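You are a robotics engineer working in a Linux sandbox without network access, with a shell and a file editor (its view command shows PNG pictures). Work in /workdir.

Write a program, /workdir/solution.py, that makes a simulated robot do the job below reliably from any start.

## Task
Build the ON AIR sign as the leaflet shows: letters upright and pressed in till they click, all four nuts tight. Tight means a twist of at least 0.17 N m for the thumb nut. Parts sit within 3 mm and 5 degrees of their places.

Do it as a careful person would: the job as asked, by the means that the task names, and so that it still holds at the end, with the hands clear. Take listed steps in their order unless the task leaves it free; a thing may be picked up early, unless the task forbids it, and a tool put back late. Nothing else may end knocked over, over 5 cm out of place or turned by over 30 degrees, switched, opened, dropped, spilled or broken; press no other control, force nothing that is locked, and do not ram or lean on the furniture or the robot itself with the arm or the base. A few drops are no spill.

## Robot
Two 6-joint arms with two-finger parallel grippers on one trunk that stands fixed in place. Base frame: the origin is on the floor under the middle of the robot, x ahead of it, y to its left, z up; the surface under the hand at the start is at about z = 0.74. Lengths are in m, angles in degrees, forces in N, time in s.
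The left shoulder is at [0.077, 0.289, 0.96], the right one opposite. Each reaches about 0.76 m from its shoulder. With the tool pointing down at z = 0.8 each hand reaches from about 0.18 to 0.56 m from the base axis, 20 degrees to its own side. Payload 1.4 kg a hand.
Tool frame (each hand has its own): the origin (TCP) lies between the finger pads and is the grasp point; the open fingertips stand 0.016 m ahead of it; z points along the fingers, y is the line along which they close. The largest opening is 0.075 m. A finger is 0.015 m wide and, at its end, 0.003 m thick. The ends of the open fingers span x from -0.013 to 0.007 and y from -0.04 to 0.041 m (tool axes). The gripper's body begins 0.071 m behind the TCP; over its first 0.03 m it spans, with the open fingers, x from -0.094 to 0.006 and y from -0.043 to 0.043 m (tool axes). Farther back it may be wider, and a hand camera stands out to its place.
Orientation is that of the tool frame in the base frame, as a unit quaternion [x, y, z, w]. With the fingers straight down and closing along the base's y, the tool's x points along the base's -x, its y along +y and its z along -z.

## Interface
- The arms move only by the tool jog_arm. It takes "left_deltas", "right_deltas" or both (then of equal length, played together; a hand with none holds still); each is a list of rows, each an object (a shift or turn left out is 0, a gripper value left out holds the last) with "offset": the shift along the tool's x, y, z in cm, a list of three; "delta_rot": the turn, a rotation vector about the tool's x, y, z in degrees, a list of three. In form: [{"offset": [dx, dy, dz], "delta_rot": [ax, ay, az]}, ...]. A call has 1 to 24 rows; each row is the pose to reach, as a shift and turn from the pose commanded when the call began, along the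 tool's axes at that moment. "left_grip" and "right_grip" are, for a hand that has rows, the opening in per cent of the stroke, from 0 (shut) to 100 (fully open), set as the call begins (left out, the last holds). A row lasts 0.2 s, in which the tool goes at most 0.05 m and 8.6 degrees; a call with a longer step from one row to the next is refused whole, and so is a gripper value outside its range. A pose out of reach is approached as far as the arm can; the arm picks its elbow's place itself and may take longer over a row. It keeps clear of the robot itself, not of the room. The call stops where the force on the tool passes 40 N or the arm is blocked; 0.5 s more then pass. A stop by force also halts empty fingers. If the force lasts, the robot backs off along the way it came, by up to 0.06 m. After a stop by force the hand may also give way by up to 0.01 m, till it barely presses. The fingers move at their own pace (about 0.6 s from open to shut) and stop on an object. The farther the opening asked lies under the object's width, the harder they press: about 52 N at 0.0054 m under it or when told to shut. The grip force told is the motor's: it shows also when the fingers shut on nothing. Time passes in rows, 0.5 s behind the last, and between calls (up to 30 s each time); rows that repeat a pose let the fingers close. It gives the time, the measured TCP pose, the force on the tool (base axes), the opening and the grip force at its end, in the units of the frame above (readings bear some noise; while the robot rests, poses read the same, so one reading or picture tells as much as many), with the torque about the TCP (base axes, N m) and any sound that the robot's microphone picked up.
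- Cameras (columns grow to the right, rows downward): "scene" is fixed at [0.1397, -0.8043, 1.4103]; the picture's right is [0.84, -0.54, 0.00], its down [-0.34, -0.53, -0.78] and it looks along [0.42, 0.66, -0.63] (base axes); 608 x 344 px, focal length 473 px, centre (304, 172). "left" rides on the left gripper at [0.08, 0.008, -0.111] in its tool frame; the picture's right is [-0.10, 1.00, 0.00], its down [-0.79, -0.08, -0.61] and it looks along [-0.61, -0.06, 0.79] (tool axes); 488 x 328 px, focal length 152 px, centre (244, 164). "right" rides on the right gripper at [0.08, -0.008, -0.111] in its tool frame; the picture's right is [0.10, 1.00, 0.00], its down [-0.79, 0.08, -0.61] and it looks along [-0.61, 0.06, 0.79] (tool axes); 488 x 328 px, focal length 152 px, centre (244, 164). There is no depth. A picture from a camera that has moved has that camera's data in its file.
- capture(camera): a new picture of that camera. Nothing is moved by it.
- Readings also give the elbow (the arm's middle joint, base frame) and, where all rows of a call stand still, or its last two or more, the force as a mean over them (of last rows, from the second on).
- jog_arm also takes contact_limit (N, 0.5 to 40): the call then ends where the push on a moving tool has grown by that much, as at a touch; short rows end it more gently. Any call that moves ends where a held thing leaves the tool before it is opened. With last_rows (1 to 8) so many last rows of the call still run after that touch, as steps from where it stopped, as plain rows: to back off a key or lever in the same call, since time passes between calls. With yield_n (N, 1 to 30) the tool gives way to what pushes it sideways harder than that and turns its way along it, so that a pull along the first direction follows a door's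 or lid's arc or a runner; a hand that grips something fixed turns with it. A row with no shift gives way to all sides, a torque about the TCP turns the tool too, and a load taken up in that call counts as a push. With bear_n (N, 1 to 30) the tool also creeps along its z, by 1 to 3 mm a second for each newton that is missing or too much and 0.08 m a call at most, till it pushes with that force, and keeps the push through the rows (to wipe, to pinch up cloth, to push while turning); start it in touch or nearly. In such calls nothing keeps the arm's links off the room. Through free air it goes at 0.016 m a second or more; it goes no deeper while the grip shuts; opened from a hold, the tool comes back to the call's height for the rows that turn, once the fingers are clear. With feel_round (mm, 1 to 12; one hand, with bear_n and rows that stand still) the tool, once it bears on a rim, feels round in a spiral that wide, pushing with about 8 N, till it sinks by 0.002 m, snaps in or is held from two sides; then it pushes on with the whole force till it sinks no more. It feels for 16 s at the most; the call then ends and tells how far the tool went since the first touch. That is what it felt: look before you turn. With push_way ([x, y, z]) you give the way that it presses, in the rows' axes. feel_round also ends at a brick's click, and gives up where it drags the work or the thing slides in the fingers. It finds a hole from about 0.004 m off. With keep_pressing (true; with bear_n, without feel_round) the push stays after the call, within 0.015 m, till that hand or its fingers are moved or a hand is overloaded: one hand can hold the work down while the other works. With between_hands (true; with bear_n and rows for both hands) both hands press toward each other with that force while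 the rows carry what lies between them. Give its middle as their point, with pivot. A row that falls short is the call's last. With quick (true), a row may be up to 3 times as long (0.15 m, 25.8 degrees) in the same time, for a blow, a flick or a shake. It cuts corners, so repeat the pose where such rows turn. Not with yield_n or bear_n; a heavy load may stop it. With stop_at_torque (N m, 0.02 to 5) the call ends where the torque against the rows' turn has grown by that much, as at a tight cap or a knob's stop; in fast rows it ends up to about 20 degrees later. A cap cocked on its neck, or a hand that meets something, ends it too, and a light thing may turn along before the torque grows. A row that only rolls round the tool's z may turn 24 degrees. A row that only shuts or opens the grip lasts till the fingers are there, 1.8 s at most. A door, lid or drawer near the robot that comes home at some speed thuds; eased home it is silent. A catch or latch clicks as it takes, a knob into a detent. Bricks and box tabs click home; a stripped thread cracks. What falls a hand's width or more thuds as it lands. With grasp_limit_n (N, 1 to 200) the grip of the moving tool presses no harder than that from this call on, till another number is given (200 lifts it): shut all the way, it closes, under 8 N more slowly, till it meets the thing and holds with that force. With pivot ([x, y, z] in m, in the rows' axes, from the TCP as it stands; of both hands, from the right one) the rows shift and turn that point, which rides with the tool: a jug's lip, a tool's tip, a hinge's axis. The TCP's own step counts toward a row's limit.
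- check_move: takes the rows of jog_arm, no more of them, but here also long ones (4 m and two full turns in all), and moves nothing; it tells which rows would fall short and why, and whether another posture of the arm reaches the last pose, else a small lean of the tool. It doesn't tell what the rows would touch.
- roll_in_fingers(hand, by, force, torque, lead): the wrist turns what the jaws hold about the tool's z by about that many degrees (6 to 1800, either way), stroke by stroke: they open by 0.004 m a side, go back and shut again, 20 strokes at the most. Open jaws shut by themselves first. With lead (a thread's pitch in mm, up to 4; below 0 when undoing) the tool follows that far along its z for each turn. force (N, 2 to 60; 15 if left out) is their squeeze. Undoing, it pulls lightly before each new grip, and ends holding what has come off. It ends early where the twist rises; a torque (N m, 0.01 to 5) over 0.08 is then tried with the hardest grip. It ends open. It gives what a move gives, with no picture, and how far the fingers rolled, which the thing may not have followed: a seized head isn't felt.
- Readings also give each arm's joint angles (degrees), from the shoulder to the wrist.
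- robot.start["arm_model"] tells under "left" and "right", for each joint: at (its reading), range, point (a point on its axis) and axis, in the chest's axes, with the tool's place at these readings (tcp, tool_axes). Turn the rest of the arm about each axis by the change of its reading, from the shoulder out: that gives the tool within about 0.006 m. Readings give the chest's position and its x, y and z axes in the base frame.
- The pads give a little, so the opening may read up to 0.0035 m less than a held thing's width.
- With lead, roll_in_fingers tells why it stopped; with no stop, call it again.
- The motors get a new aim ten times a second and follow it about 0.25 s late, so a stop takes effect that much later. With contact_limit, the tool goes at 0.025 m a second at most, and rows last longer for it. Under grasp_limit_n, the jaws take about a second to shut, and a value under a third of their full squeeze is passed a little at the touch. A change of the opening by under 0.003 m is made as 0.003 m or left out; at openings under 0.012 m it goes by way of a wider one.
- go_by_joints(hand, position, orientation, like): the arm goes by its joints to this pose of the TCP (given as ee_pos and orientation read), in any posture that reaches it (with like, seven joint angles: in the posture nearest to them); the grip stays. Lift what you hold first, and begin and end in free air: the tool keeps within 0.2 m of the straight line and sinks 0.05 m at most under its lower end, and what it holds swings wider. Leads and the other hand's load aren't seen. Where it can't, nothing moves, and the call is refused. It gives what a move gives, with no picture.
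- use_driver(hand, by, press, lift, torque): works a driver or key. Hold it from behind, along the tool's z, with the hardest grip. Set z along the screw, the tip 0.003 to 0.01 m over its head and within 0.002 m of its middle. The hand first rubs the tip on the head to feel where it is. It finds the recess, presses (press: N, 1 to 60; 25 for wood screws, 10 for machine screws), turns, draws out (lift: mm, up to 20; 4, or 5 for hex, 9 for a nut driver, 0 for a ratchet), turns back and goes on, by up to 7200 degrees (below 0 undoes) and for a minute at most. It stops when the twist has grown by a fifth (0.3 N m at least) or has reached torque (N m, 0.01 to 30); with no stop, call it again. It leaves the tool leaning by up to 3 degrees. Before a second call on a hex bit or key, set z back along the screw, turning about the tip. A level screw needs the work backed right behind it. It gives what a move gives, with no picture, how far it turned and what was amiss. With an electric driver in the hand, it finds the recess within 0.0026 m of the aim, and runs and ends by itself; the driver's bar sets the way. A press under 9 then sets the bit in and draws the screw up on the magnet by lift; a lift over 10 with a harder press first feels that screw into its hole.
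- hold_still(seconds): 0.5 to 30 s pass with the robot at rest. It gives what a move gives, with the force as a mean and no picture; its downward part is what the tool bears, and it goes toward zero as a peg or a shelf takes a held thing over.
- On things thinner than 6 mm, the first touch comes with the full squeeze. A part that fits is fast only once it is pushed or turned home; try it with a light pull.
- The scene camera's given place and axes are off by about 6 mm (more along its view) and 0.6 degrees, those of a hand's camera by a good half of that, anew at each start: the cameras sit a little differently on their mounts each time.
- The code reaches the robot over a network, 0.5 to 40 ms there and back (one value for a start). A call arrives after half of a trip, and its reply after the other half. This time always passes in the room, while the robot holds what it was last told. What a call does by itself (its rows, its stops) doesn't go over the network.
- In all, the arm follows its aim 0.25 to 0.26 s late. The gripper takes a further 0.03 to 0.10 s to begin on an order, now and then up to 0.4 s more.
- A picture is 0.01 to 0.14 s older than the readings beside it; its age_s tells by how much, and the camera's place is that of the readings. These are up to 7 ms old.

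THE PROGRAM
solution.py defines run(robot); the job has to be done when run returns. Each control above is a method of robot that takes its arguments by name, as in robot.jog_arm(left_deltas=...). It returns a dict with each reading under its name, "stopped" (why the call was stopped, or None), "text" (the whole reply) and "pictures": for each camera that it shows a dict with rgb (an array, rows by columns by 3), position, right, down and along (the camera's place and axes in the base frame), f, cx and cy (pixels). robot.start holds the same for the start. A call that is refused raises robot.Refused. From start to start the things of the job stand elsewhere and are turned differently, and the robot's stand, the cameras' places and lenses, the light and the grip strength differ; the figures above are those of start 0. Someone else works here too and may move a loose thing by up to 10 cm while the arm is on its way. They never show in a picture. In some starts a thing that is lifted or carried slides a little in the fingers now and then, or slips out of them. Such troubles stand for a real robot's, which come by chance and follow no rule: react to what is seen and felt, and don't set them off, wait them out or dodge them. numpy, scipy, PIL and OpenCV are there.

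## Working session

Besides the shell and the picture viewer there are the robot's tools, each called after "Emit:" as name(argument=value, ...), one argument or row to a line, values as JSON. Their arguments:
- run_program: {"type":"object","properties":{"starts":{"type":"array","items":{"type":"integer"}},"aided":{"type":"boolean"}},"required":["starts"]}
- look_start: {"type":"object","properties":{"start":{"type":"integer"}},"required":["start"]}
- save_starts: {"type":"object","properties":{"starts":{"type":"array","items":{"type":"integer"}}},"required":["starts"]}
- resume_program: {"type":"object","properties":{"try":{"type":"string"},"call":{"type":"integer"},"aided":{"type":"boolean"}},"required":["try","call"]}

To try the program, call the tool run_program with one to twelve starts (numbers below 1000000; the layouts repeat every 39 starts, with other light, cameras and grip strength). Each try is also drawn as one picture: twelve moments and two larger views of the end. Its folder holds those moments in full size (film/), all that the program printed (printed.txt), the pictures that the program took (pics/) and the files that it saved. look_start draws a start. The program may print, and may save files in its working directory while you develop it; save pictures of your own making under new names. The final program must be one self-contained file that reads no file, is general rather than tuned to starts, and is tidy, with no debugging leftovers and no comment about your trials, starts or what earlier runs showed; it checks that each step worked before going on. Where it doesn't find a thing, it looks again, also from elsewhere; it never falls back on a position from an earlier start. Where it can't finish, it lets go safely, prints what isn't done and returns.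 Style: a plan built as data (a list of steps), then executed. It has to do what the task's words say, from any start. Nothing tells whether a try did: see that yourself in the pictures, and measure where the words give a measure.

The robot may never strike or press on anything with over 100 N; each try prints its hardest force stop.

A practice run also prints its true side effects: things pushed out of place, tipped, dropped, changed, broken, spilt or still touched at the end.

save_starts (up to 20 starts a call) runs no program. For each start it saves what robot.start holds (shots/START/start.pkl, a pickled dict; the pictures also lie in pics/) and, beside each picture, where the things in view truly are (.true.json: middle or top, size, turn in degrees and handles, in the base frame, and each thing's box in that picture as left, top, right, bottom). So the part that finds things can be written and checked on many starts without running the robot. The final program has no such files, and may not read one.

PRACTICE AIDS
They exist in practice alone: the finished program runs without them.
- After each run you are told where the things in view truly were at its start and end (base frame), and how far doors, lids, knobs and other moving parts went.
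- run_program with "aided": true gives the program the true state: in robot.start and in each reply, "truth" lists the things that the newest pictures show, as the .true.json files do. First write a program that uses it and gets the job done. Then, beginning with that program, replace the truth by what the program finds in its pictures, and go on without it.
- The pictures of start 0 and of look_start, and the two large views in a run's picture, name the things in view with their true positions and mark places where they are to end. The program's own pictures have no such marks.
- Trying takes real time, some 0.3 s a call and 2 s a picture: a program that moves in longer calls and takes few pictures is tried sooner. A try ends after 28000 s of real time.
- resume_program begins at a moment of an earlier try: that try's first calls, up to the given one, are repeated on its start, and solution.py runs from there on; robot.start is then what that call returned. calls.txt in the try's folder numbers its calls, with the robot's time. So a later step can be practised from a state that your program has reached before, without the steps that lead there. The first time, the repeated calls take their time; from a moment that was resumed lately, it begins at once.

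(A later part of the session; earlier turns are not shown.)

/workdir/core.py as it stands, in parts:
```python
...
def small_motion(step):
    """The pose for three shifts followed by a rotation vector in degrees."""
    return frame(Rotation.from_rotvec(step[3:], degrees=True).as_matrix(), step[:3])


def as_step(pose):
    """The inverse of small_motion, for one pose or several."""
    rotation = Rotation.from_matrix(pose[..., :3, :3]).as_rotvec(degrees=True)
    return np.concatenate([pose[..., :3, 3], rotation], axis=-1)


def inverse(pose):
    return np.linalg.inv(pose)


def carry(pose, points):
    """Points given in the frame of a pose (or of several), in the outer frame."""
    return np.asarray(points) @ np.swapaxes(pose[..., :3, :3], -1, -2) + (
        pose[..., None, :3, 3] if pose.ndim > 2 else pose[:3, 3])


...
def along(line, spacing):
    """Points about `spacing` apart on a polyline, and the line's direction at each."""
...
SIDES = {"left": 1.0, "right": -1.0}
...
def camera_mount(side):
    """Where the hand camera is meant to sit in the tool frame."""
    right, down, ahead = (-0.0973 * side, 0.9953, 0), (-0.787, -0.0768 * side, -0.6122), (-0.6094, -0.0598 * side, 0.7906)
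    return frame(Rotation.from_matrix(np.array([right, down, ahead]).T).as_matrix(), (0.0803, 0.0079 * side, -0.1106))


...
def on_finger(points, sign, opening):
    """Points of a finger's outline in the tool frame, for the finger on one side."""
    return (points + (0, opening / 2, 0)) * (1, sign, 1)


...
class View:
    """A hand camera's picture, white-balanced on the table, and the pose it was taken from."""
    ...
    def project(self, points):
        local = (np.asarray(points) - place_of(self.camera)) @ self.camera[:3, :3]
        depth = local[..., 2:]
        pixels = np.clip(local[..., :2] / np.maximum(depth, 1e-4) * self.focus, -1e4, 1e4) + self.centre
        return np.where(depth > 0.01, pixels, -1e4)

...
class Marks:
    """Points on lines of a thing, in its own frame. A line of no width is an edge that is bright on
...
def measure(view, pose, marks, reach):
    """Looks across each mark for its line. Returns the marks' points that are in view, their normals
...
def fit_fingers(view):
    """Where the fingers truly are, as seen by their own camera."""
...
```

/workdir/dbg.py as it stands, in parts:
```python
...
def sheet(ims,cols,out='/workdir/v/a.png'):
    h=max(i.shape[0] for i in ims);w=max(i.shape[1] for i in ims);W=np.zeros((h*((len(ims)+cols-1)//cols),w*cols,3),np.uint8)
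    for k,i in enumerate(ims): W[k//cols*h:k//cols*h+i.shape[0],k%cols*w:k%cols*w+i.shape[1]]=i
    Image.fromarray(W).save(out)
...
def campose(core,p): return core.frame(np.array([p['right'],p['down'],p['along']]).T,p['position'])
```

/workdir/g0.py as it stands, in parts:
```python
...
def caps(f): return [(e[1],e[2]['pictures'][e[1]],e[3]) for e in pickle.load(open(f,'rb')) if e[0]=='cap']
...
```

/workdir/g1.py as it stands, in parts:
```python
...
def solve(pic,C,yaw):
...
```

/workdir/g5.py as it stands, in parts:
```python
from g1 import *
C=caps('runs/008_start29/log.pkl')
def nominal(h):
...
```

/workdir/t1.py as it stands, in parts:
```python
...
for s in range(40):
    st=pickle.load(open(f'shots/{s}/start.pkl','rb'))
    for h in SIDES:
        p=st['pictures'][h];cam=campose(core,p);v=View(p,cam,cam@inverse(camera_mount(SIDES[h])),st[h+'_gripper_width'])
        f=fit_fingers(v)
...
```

```bash
cd /workdir && python3 lay.py && cat kin.py && cat shots/0/pics/000_scene.true.json | head -c 2500; ls runs
```

```text
 0  -88 pock 53/55 56/52 62/49 65/47 69/46 | stud 47L 54L 42R 50R | tile 43L 32L 43L 56L 37L | slv 31R 35R 46R 29R | nut 46R 36R 69R 55R | cov 67/61
 1   91 pock 47/41 43/45 38/51 35/55 33/59 | stud 42R 36R 36L 29L | tile 31L 47L 25L 54L 52L | slv 57R 37R 64R 21R | nut 55R 24R 46R 34R | cov 47/61
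 2  -91 pock 41/44 45/40 51/35 55/32 59/31 | stud 35L 41L 26R 33R | tile 41L 21L 40L 29L 23L | slv 33L 23R 24R 34R | nut 31R 41R 56L 25R | cov 57/45
 3  -91 pock 42/54 45/50 50/45 53/42 57/39 | stud 37L 44L 34R 41R | tile 30L 52L 32L 36L 29L | slv 17R 36L 26R 42R | nut 59L 38R 32R 45R | cov 55/55
 4  -90 pock 34/56 36/52 41/45 44/42 48/39 | stud 29L 36L 33R 39R | tile 27L 23L 55L 37L 21L | slv 53R 28R 53R 43R | nut 42R 58R 25R 33R | cov 50/53
 5  -87 pock 39/44 43/41 50/36 54/33 59/32 | stud 33L 39L 27R 35R | tile 31R 52L 53R 25L 23L | slv 14R 18R 21R 50R | nut 29R 34R 24R 43R | cov 56/47
 6   90 pock 63/41 59/43 53/46 50/49 47/52 | stud 44R 36R 48L 41L | tile 61L 41L 32L 41L 30L | slv 51R 35R 65R 53R | nut 48R 39R 54R 66R | cov 64/68
 7  -90 pock 40/60 42/56 47/50 50/47 53/44 | stud 35L 43L 39R 46R | tile 33L 25L 64L 32L 46L | slv 43R 40R 37R 43R | nut 53R 30R 23R 34R | cov 59/60
 8  -90 pock 43/48 46/45 52/40 56/37 60/36 | stud 37L 44L 31R 38R | tile 50L 28L 36L 59L 38L | slv 46R 35R 53R 31R | nut 23R 30R 21R 32R | cov 54/55
 9  -90 pock 47/47 51/44 57/40 61/38 65/37 | stud 42L 48L 33R 40R | tile 54L 35L 37R 28L 47L | slv 47R 26R 39R 27R | nut 36R 58R 26R 49R | cov 70/54
10  -90 pock 44/58 46/55 51/49 54/47 58/44 | stud 39L 46L 39R 46R | tile 26L 24L 75L 40R 35L | slv 23R 32R 37R 28R | nut 60R 26R 47R 39R | cov 58/59
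11 -107 pock 44/46 46/42 51/35 54/31 57/28 | stud 38L 46L 22R 29R | tile 31L 28L 35L 57L 42L | slv 54R 44R 24R 46R | nut 30R 31R 53R 45R | cov 57/52
12   88 pock 57/33 53/35 47/40 43/43 40/47 | stud 35R 28R 41L 35L | tile 29L 43L 54L 24L 36L | slv 40R 25R 19R 39R | nut 26R 21R 18R 34R | cov 60/50
13  -90 pock 54/56 57/53 62/49 66/48 70/47 | stud 49L 55L 42R 50R | tile 34L 71L 44R 38L 47L | slv 51R 38R 34R 36R | nut 34R 50R 70R 37R | cov 71/60
14  -91 pock 51/52 54/49 59/45 63/43 66/42 | stud 45L 52L 38R 45R | tile 45L 39L 35L 26L 36R | slv 48R 24R 60R 44R | nut 27R 63R 57R 31R | cov 63/61
15  -92 pock 43/52 46/48 51/43 55/40 58/38 | stud 37L 44L 33R 40R | tile 33L 60L 21L 47L 27L | slv 34R 40R 51R 47R | nut 46R 33R 37R 29R | cov 57/58
16  -89 pock 39/56 41/53 46/47 50/44 54/41 | stud 34L 41L 36R 43R | tile 22L 41L 26L 37L 58L | slv 34R 37R 32L 42R | nut 35R 34R 27R 23R | cov 58/57
17  -90 pock 44/67 46/63 49/57 51/54 54/52 | stud 40L 48L 46R 53R | tile 37L 51L 40L 66L 37L | slv 35R 61R 44R 53R | nut 32R 37R 68L 46R | cov 58/67
18  -85 pock 40/50 44/47 50/42 54/40 58/38 | stud 35L 41L 33R 41R | tile 24L 36R 51L 23L 46L | slv 42R 26R 21R 38R | nut 59R 31R 25R 51R | cov 62/54
19  -92 pock 42/62 44/59 48/53 50/49 54/46 | stud 38L 45L 41R 47R | tile 41L 47L 26L 51L 27L | slv 33L 31R 35R 30L | nut 44R 64R 43R 47R | cov 61/61
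20  -83 pock 50/54 53/52 59/49 63/47 67/46 | stud 44L 50L 42R 50R | tile 29L 39R 56L 39L 34L | slv 47R 64R 32R 30R | nut 38R 41R 33R 49R | cov 69/65
21  -90 pock 48/66 50/63 53/57 56/55 59/52 | stud 43L 51L 47R 54R | tile 38L 58L 41L 46L 33L | slv 48R 32R 61R 43R | nut 47R 37R 41R 46R | cov 64/69
22  -86 pock 36/56 39/52 44/46 48/43 51/41 | stud 31L 38L 35R 42R | tile 56L 65L 45L 30L 28L | slv 54R 20R 32R 27R | nut 27R 40R 52R 56R | cov 55/54
23   89 pock 60/41 56/43 51/47 48/50 45/53 | stud 43R 35R 46L 39L | tile 36L 45L 48L 60L 31L | slv 55R 38R 28R 48R | nut 52R 38R 27R 34R | cov 64/60
24   73 pock 41/34 38/39 34/47 32/51 32/56 | stud 32R 28R 35L 28L | tile 26L 52L 54L 34L 14L | slv 38R 25R 34R 24R | nut 39R 50R 47R 48R | cov 51/52
25   92 pock 66/41 62/42 56/45 52/47 49/50 | stud 44R 36R 49L 43L | tile 48L 44L 70R 40L 35L | slv 34R 57R 34R 64R | nut 52R 36R 64L 52R | cov 66/59
26  -90 pock 53/55 56/52 61/48 65/46 68/45 | stud 47L 54L 41R 48R | tile 36L 43L 56L 37L 53L | slv 39R 43R 44R 62R | nut 37R 57R 58R 33R | cov 69/62
27  -90 pock 40/46 43/43 49/37 53/35 58/33 | stud 34L 40L 28R 35R | tile 34L 55L 34L 22L 25L | slv 46R 24R 36R 21R | nut 20R 29R 48R 34R | cov 54/53
28  -94 pock 48/44 51/41 57/36 61/34 65/33 | stud 42L 48L 29R 36R | tile 20L 27R 35L 41L 27L | slv 52R 55R 26R 41R | nut 53R 44R 26R 20R | cov 58/54
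29  -90 pock 39/54 42/50 47/45 50/42 54/39 | stud 34L 41L 34R 41R | tile 28L 59L 20L 32L 57L | slv 31R 33R 26R 27R | nut 27R 51R 41R 23R | cov 52/61
30  -87 pock 43/60 46/56 50/51 54/49 57/46 | stud 38L 45L 41R 48R | tile 32L 37R 66L 38L 67L | slv 43R 49R 48R 29R | nut 29R 25R 53R 59R | cov 59/60
31  -87 pock 38/45 41/42 48/37 52/34 56/32 | stud 32L 38L 27R 35R | tile 26L 20L 50L 39L 42L | slv 30R 26R 45R 17R | nut 30R 25R 56R 15R | cov 55/51
32  -93 pock 42/42 46/38 52/33 56/31 61/29 | stud 36L 42L 24R 32R | tile 46L 55R 26L 32L 34L | slv 23R 34R 51R 15R | nut 14R 28R 32R 26R | cov 66/44
33  -98 pock 47/61 49/58 52/51 54/48 57/45 | stud 43L 50L 40R 46R | tile 46L 58L 31L 56L 48L | slv 58R 60R 32R 51R | nut 27R 50R 45R 36R | cov 63/66
34   81 pock 45/40 43/44 39/51 37/56 36/60 | stud 40R 34R 39L 32L | tile 57L 49L 58L 24L 26L | slv 27R 33R 19R 43R | nut 41R 52R 57R 29R | cov 52/57
35  -91 pock 40/44 43/41 50/35 54/33 58/31 | stud 34L 40L 26R 33R | tile 48L 54L 46L 42L 54L | slv 46R 40R 52R 42R | nut 51R 56R 42R 30R | cov 70/62
36  -98 pock 50/38 53/35 60/30 64/29 68/28 | stud 38R 44R 24R 32R | tile 40L 23L 55L 35L 46L | slv 44R 44R 24R 50R | nut 49R 39R 48R 31R | cov 60/48
37  -88 pock 48/53 51/50 57/46 60/44 64/43 | stud 42L 49L 38R 46R | tile 31L 32L 50L 36R 38L | slv 35R 54R 32R 50R | nut 30R 59R 45R 48R | cov 69/57
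38  -90 pock 49/51 52/48 57/44 61/42 65/40 | stud 43L 49L 36R 43R | tile 38L 61L 30L 44L 29R | slv 34R 22R 45R 45R | nut 35R 28R 29R 47R | cov 68/59
import numpy as np
from scipy.spatial.transform import Rotation as Ro
SIDE={'left':1.0,'right':-1.0}
LIM=np.array([[-148,148],[-88,118],[2,175],[-88,88],[2,178],[-118,118.]])
UP,FO,FOA=0.264,np.hypot(.245,.06),np.degrees(np.arctan2(.06,.245))
def rx(a): a=np.radians(a);c,s=np.cos(a),np.sin(a);return np.array([[1,0,0],[0,c,-s],[0,s,c]])
def ry(a): a=np.radians(a);c,s=np.cos(a),np.sin(a);return np.array([[c,0,s],[0,1,0],[-s,0,c]])
def rz(a): a=np.radians(a);c,s=np.cos(a),np.sin(a);return np.array([[c,-s,0],[s,c,0],[0,0,1]])
DOWN=np.diag([-1.,1,-1])
def fk(h,q,pts=False):
    s=SIDE[h]
    R=rz(-s*q[0]);p=np.array([.06,.3*s,.96])+R@[.02,0,0];P=[p]
    R=R@ry(q[1]);p=p+R@[0,0,UP];P.append(p)
    R=R@ry(q[2]-90);p=p+R@[.245,0,.06];P.append(p)
    R=R@ry(q[3]-90);p=p+R@[0,0,-.074];P.append(p)
    R=R@rx(s*(q[4]-90))@rz(s*q[5]);p=p+R@[-.044,0,-.1663];P.append(p)
    return (p,R@DOWN,np.array(P)) if pts else (p,R@DOWN)
def ik(h,p,R):
    s=SIDE[h];W=p+R@[-.044,0,-.1663]-[.06,.3*s,.96]
    az=np.degrees(np.arctan2(W[1],W[0]));M=rz(-az)@R@DOWN
    yaw=np.degrees(np.arcsin(np.clip(-M[1,2],-1,1)));pitch=np.degrees(np.arctan2(M[0,2],M[2,2]));roll=np.degrees(np.arctan2(M[1,0],M[1,1]))
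    w=np.array([np.hypot(W[0],W[1])-.02,0,W[2]])+ry(pitch)@[0,0,.074]
    d=np.hypot(w[0],w[2]);c=(d*d-UP*UP-FO*FO)/(2*UP*FO)
    if abs(c)>1: return None
    b=np.degrees(np.arccos(c))
    q2=np.degrees(np.arctan2(w[0],w[2]))-np.degrees(np.arctan2(FO*np.sin(np.radians(b)),UP+FO*c))
    q3=b+FOA
    return np.array([-s*az,q2,q3,pitch-q2-(q3-90)+90,90+s*yaw,s*roll])
def margin(q):
    return -99 if q is None else min((q-LIM[:,0]).min(),(LIM[:,1]-q).min(),q[2]-FOA-8)
if __name__=='__main__':
    import pickle
    np.set_printoptions(precision=4,suppress=True,linewidth=160)
    for e in pickle.load(open('runs/004_start0/log.pkl','rb')):
        if e[0]=='move':
            o=e[-1];h=e[1];q=np.delete(o[h+'_joint angles'],2);p,R=fk(h,q);Rm=Ro.from_quat(o[h+'_orientation']).as_matrix()
            print(h,(p-o[h+'_ee_pos'])*1000,Ro.from_matrix(R@Rm.T).as_rotvec(degrees=True).round(2),(ik(h,np.array(o[h+'_ee_pos']),Rm)-q).round(2))
    for z in [.75,.78,.80,.83,.86,.9]:
        for roll in [0,90,110]:
            out=[]
            for tilt in [0,5,10,15,20,30,45,60]:
                R=ry(-tilt)@rz(roll)@DOWN
                rs=[r for r in np.arange(0.05,0.9,.005) if margin(ik('left',np.array([.06+r,.3,z]),R))>2]
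                out.append(f'{tilt}:{min(rs):.2f}-{max(rs):.3f}' if rs else '-')
            print(z,roll,out)
{"time_s": 0.0, "things": [{"name": "sign case", "centre": [0.511, -0.101, 0.768], "size": [0.36, 0.108, 0.057], "yaw": -88.0, "tilt": 0, "foot_top_z": [0.74, 0.797], "box": [215, 129, 346, 243]}, {"name": "spacer sleeve", "centre": [0.364, -0.353, 0.75], "size": [0.018, 0.018, 0.02], "yaw": 102.0, "tilt": 0, "foot_top_z": [0.74, 0.76], "box": [267, 281, 279, 297]}, {"name": "spacer sleeve", "centre": [0.409, -0.346, 0.75], "size": [0.018, 0.018, 0.02], "yaw": -139.0, "tilt": 0, "foot_top_z": [0.74, 0.76], "box": [289, 268, 299, 283]}, {"name": "spacer sleeve", "centre": [0.518, -0.337, 0.75], "size": [0.018, 0.018, 0.02], "yaw": -12.0, "tilt": 0, "foot_top_z": [0.74, 0.76], "box": [337, 239, 347, 254]}, {"name": "spacer sleeve", "centre": [0.35, -0.247, 0.75], "size": [0.018, 0.018, 0.02], "yaw": 31.0, "tilt": 0, "foot_top_z": [0.74, 0.76], "box": [233, 245, 243, 260]}, {"name": "clear cover", "centre": [0.622, -0.069, 0.802], "size": [0.36, 0.108, 0.005], "yaw": -88.0, "tilt": 90, "foot_top_z": [0.748, 0.856], "box": [266, 84, 365, 199]}, {"name": "red letter tile", "centre": [0.377, 0.009, 0.749], "size": [0.042, 0.052, 0.019], "yaw": 132.0, "tilt": 0, "foot_top_z": [0.74, 0.759], "box": [183, 164, 211, 185]}, {"name": "orange letter tile", "centre": [0.377, 0.287, 0.749], "size": [0.042, 0.052, 0.019], "yaw": -61.0, "tilt": 0, "foot_top_z": [0.74, 0.759], "box": [142, 109, 168, 126]}, {"name": "yellow letter tile", "centre": [0.49, 0.328, 0.749], "size": [0.042, 0.052, 0.019], "yaw": -103.0, "tilt": 0, "foot_top_z": [0.74, 0.759], "box": [179, 93, 188, 106]}, {"name": "green letter tile", "centre": [0.607, 0.181, 0.749], "size": [0.042, 0.052, 0.019], "yaw":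 -35.0, "tilt": 0, "foot_top_z": [0.74, 0.759], "box": [244, 102, 262, 111]}, {"name": "blue letter tile", "centre": [0.397, 0.144, 0.749], "size": [0.042, 0.052, 0.019], "yaw": 21.0, "tilt": 0, "foot_top_z": [0.74, 0.759], "box": [169, 132, 197, 152]}, {"name": "thumb nut", "centre": [0.5, -0.423, 0.747], "size": [0.025, 0.025, 0.015], "yaw": 72.0, "tilt": 0, "foot_top_z": [0.74, 0.755], "box": [355, 275, 370, 291]}, {"name": "thumb nut", "centre": [0.384, -0.153, 0.747], "size": [0.025, 0.025, 0.015], "yaw": 109.0, "tilt": 0, "foot_top_z": [0.74, 0.755], "box": [225, 209, 239, 222]}, {"name": "thumb nut", "centre": [0.744, -0.182, 0.747], "size": [0.025, 0.025, 0.015], "yaw": 35.0, "tilt": 0, "foot_top_z": [0.74, 0.755], "box": [376, 158, 388, 168]}, {"name": "thumb nut", "centre": [0.572, -0.496,002_start1
004_start0
005_start0
005_start4
006_start29
006_start4
007_start4
008_start29
```

View /workdir/start0/pics/000_scene.png

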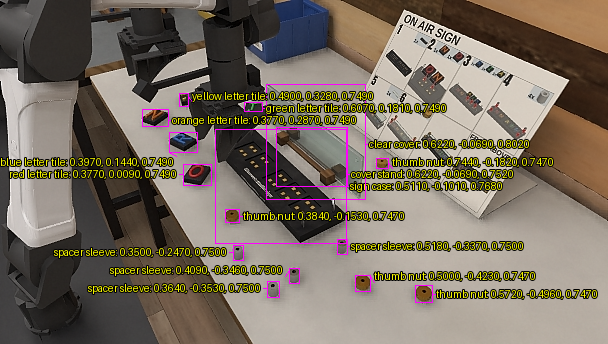

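```bash
cd /workdir && cat mont.py; cat g0.py; ls runs/008_start29/pics | head -30; ls runs/006_start4/pics | wc -l; python3 mont.py v/a.png 2 1.6 - shots/0/pics/000_left.png shots/0/pics/000_right.png shots/6/pics/000_left.png shots/6/pics/000_right.png
```

```text
import sys
from PIL import Image, ImageDraw
def mont(files,out,cols=2,scale=2,crop=None):
    ims=[]
    for f in files:
        im=Image.open(f).convert('RGB')
        if crop: im=im.crop(crop)
        im=im.resize((int(im.width*scale),int(im.height*scale)),Image.BICUBIC); ImageDraw.Draw(im).text((4,4),f.split('/')[-1],fill='yellow'); ims.append(im)
    w=max(i.width for i in ims);h=max(i.height for i in ims)
    W=Image.new('RGB',(w*cols,h*((len(ims)+cols-1)//cols)))
    for i,im in enumerate(ims): W.paste(im,((i%cols)*w,(i//cols)*h))
    W.save(out)
if __name__=='__main__':
    crop=tuple(map(int,sys.argv[4].split(','))) if sys.argv[4]!='-' else None
    mont(sys.argv[5:],sys.argv[1],int(sys.argv[2]),float(sys.argv[3]),crop)
from xl import *
import cv2
from PIL import Image
def camof(p): return np.array([p['right'],p['down'],p['along']]).T,np.array(p['position']),p['f'],p['cx'],p['cy']
def proj(cam,P):
    R,t,f,cx,cy=cam;Q=(P-t)@R;return Q[...,:2]/Q[...,2:]*f+[cx-.5,cy-.5]
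def ortho(rgb,cam,O,u,v,nu,nv,res):
    a,b=np.meshgrid((np.arange(nu)-nu/2+.5)*res,(np.arange(nv)-nv/2+.5)*res)
    P=np.array(O)+a[...,None]*np.array(u)+b[...,None]*np.array(v);uv=proj(cam,P).astype(np.float32)
    return cv2.remap(rgb,uv[...,0],uv[...,1],cv2.INTER_CUBIC)
def caps(f): return [(e[1],e[2]['pictures'][e[1]],e[3]) for e in pickle.load(open(f,'rb')) if e[0]=='cap']
if __name__=='__main__':
    C=caps('runs/006_start4/log.pkl')
    ims=[ortho(C[i][1]['rgb'],camof(C[i][1]),[.37,.048,.755],[0,-1,0],[-1,0,0],880,360,.0005) for i in [0,1,8,2,24,25,26,27]]
    Image.fromarray(np.vstack([np.hstack(ims[i:i+2]) for i in range(0,8,2)])).save('v/a.png')
000_left.json
000_left.png
000_right.json
000_right.png
000_scene.json
000_scene.png
005_left.json
005_left.png
007_left.json
007_left.png
009_left.json
009_left.png
012_left.json
012_left.png
014_left.json
014_left.png
016_left.json
016_left.png
022_right.json
022_right.png
024_right.json
024_right.png
027_right.json
027_right.png
029_right.json
029_right.png
031_right.json
031_right.png
034_right.json
034_right.png
96
```

View /workdir/v/a.png

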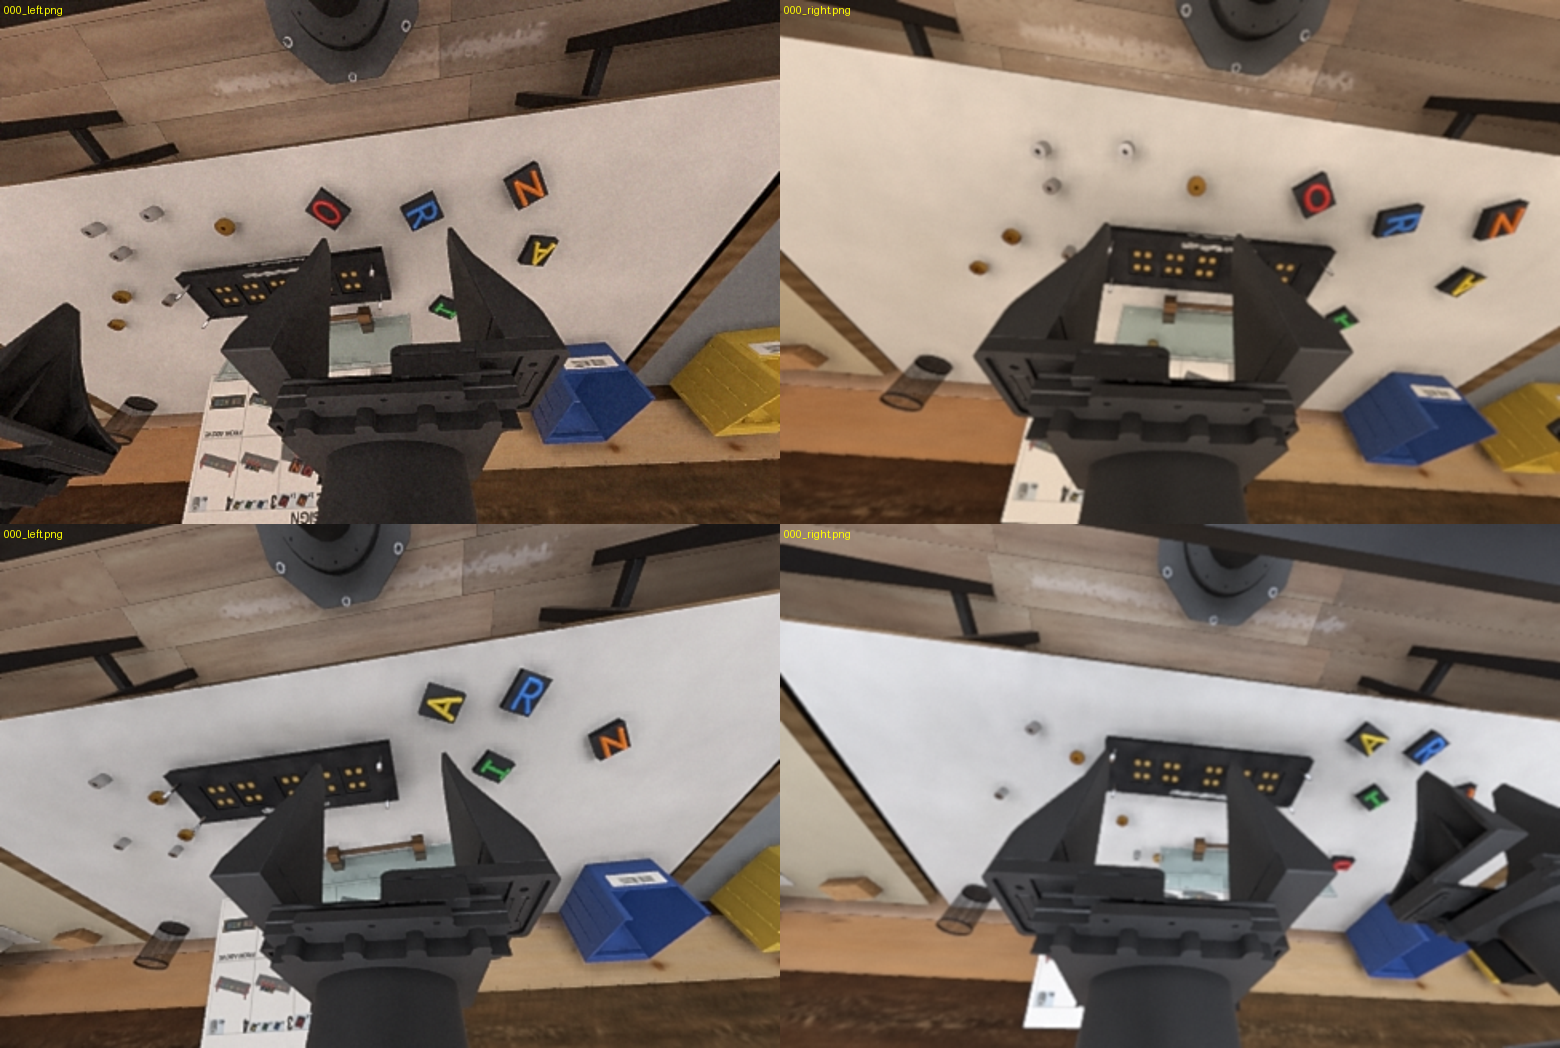

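```bash
cd /workdir && cat > f1.py <<'E'
import core;from core import *;from dbg import *
import g0,scipy.optimize as so,scipy.sparse as sp
V=[];keys=[]
def mk(p,h,w):
    cam=campose(core,p);return View(p,cam,cam@inverse(camera_mount(SIDES[h])),w)
for s in range(40):
    st=pickle.load(open(f'shots/{s}/start.pkl','rb'))
    for h in SIDES: V.append((mk(st['pictures'][h],h,st[h+'_gripper_width']),(s,h)))
for h,p,o in g0.caps('runs/008_start29/log.pkl'):
    V.append((mk(p,h,o[h+'_gripper_width']),(29,h)));print(h,o[h+'_gripper_width'],end='; ')
zf=np.array([12,4,-7,-15,-27,-42.]);zb=np.array([16,10,2,-10,-21.5])
F=np.array([(5.5,2.5),(6,5.2),(5.5,7.9),(6,10.3),(5.5,15.8),(5.5,22)]);B=np.array([(-8.5,0),(-13.7,0),(-21,0),(-31,0.5),(-42.4,1.5)])
K=sorted(set(k for v,k in V));M={k:np.eye(4) for k in K}
def lines(F,B): return np.c_[F,zf]/1000,np.c_[B,zb]/1000
for it in range(6):
    core.FINGER_FRONT,core.FINGER_BACK=lines(F,B)
    obs=[]
    for v,k in V:
        if v.opening<.01: continue
        if it==0: M[k]=inverse(v.tool)@fit_fingers(v).pose if v.opening>.07 else M[k]
        for sign in(-1,1):
            for li,(line,way) in enumerate(((core.FINGER_FRONT,-sign),(core.FINGER_BACK,sign))):
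                m=Marks(*along(on_finger(line,sign,v.opening)[::way],.002),v.grey,0*v.gripper,contrast=.2)
                P,n,t,f=measure(v,v.tool@M[k],m,[4,3,2,2,1.5,1.5][it])
                if f.any(): obs.append((v,k,sign,li,P[f,2]*1000,n[f],t[f]))
    def un(x): return x[:12].reshape(6,2),x[12:22].reshape(5,2),x[22:].reshape(-1,6)
    def res(x):
        F,B,m=un(x);L=lines(F,B);T=[small_motion(a*[1e-3,1e-3,1e-3,1,1,1]) for a in m];r=[]
        for v,k,sign,li,z,n,t in obs:
            l=L[li][::-1];P=np.c_[np.interp(z/1000,l[:,2],l[:,0]),np.interp(z/1000,l[:,2],l[:,1]),z/1000]
            r.append((t-(v.project(carry(v.tool@T[K.index(k)],on_finger(P,sign,v.opening)))*n).sum(1))/.3)
        # prior in camera frame
        c=np.array([as_step(inverse(camera_mount(SIDES[k[1]]))@inverse(t)@camera_mount(SIDES[k[1]])) for k,t in zip(K,T)])
        return np.r_[np.concatenate(r),(c/[.003,.003,.003,.35,.35,.35]).ravel()]
    x0=np.r_[F.ravel(),B.ravel(),np.array([as_step(M[k])*[1e3,1e3,1e3,1,1,1] for k in K]).ravel()]
    n=len(res(x0));S=sp.lil_matrix((n,len(x0)));i=0
    for o in obs:
        j=22+6*K.index(o[1]);S[i:i+len(o[4]),:22]=1;S[i:i+len(o[4]),j:j+6]=1;i+=len(o[4])
    for j in range(len(K)): S[i+6*j:i+6*j+6,22+6*j:28+6*j]=1
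    x=x0
    for _ in range(4):
        r=res(x);J=so._numdiff.approx_derivative(res,x,method='2-point',abs_step=1e-4,sparsity=S).tocsr();w=1/(1+(r/2)**2)**2;w[i:]=1
        H=(J.T@sp.diags(w)@J).toarray();x=x-np.linalg.solve(H+1e-3*np.eye(len(x)),J.T@(w*r))
    F,B,m=un(x);M={k:small_motion(a*[1e-3,1e-3,1e-3,1,1,1]) for k,a in zip(K,m)}
    r=res(x);print(it,np.median(abs(r[:i]))*.3,(abs(r[:i])<2).mean());print(np.c_[F,zf].tolist() if 0 else np.c_[F,zf].round(1).tolist(),np.c_[B,zb].round(1).tolist())
    c=r[i:].reshape(-1,6)*[3,3,3,.35,.35,.35];print(c.mean(0),c.std(0),m.mean(0),m.std(0))
print(np.sqrt(np.diag(np.linalg.inv(H)))[:28])
core.FINGER_FRONT,core.FINGER_BACK=lines(F,B)
show=spy(core);ims=[]
for v,k in V[:2]+V[80:84]: fit_fingers(v);ims.append(show(crop=(700,480),scale=4))
sheet(ims,2)
E
time python3 f1.py
```

```text
left 0.0749; left 0.0602; left 0.0451; left 0.0301; left 0.015; left 0.0; right 0.0749; right 0.0602; right 0.0451; right 0.0301; right 0.015; right 0.0; 0 0.06405149668569265 0.9659130434782609
[[6.2, 3.5, 12.0], [5.7, 5.4, 4.0], [5.8, 7.3, -7.0], [6.1, 10.1, -15.0], [6.0, 15.2, -27.0], [6.0, 21.6, -42.0]] [[-7.8, 0.2, 16.0], [-12.8, 0.1, 10.0], [-20.1, 0.4, 2.0], [-31.0, 1.1, -10.0], [-41.1, 1.7, -21.5]]
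[-0.01 -2.23  2.87  0.06  0.    0.02] [1.92 2.03 4.07 0.22 0.13 0.19] [-0.12  0.03 -3.73  0.02 -0.07 -0.02] [2.94 2.06 3.51 0.18 0.22 0.14]
1 0.05956313003079572 0.9745185533114138
[[6.0, 3.5, 12.0], [6.2, 4.9, 4.0], [5.3, 7.5, -7.0], [6.3, 9.5, -15.0], [6.0, 14.9, -27.0], [6.0, 21.2, -42.0]] [[-6.8, 0.2, 16.0], [-12.3, 0.2, 10.0], [-19.0, 0.2, 2.0], [-30.1, 1.1, -10.0], [-40.4, 1.7, -21.5]]
[-0.03 -1.66  2.13  0.04  0.01  0.02] [1.94 2.04 4.07 0.23 0.14 0.18] [-0.09  0.03 -2.76  0.02 -0.05 -0.01] [2.93 2.07 3.51 0.18 0.23 0.14]
2 0.060194564471231615 0.9835105747401123
[[5.9, 3.6, 12.0], [6.2, 4.8, 4.0], [5.3, 7.4, -7.0], [6.3, 9.3, -15.0], [6.0, 14.7, -27.0], [6.0, 21.1, -42.0]] [[-6.7, 0.2, 16.0], [-12.1, 0.2, 10.0], [-18.7, 0.2, 2.0], [-29.9, 1.0, -10.0], [-40.2, 1.7, -21.5]]
[-0.02 -1.51  1.94  0.04  0.    0.02] [1.94 2.03 4.07 0.23 0.14 0.18] [-0.08  0.03 -2.52  0.01 -0.04 -0.01] [2.93 2.07 3.51 0.18 0.23 0.13]
3 0.05979576121450236 0.9839732089462983
[[5.9, 3.5, 12.0], [6.2, 4.8, 4.0], [5.2, 7.4, -7.0], [6.4, 9.2, -15.0], [6.0, 14.6, -27.0], [6.0, 21.0, -42.0]] [[-6.5, 0.2, 16.0], [-11.9, 0.2, 10.0], [-18.6, 0.2, 2.0], [-29.7, 1.0, -10.0], [-40.0, 1.7, -21.5]]
[-0.02 -1.39  1.78  0.04  0.01  0.02] [1.94 2.04 4.07 0.23 0.14 0.18] [-0.07  0.03 -2.31  0.01 -0.04 -0.01] [2.93 2.07 3.51 0.18 0.23 0.13]
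4 0.05935471361898692 0.9878809695224382
[[5.9, 3.5, 12.0], [6.2, 4.7, 4.0], [5.2, 7.4, -7.0], [6.4, 9.0, -15.0], [6.0, 14.6, -27.0], [6.0, 20.9, -42.0]] [[-6.4, 0.2, 16.0], [-11.8, 0.2, 10.0], [-18.4, 0.2, 2.0], [-29.5, 1.0, -10.0], [-39.9, 1.7, -21.5]]
[-0.02 -1.29  1.65  0.03  0.    0.02] [1.94 2.04 4.07 0.23 0.14 0.18] [-0.07  0.03 -2.15  0.01 -0.04 -0.02] [2.93 2.07 3.51 0.18 0.23 0.13]
5 0.05960970012370126 0.9876320845341018
[[5.9, 3.5, 12.0], [6.2, 4.7, 4.0], [5.2, 7.4, -7.0], [6.5, 8.9, -15.0], [6.0, 14.5, -27.0], [6.0, 20.8, -42.0]] [[-6.3, 0.2, 16.0], [-11.7, 0.2, 10.0], [-18.4, 0.2, 2.0], [-29.4, 1.0, -10.0], [-39.8, 1.7, -21.5]]
[-0.02 -1.2   1.54  0.03  0.01  0.02] [1.95 2.04 4.07 0.23 0.14 0.18] [-0.06  0.03 -2.    0.02 -0.03 -0.02] [2.93 2.07 3.51 0.18 0.23 0.13]
[0.4  0.16 0.37 0.13 0.36 0.09 0.36 0.15 0.36 0.17 0.37 0.19 0.66 0.09 0.52 0.07 0.46 0.06 0.46 0.06 0.49 0.07 0.37 0.15 0.38 0.18 0.2  0.26]
real	0m26.811s
user	0m26.500s
sys	0m0.397s
```

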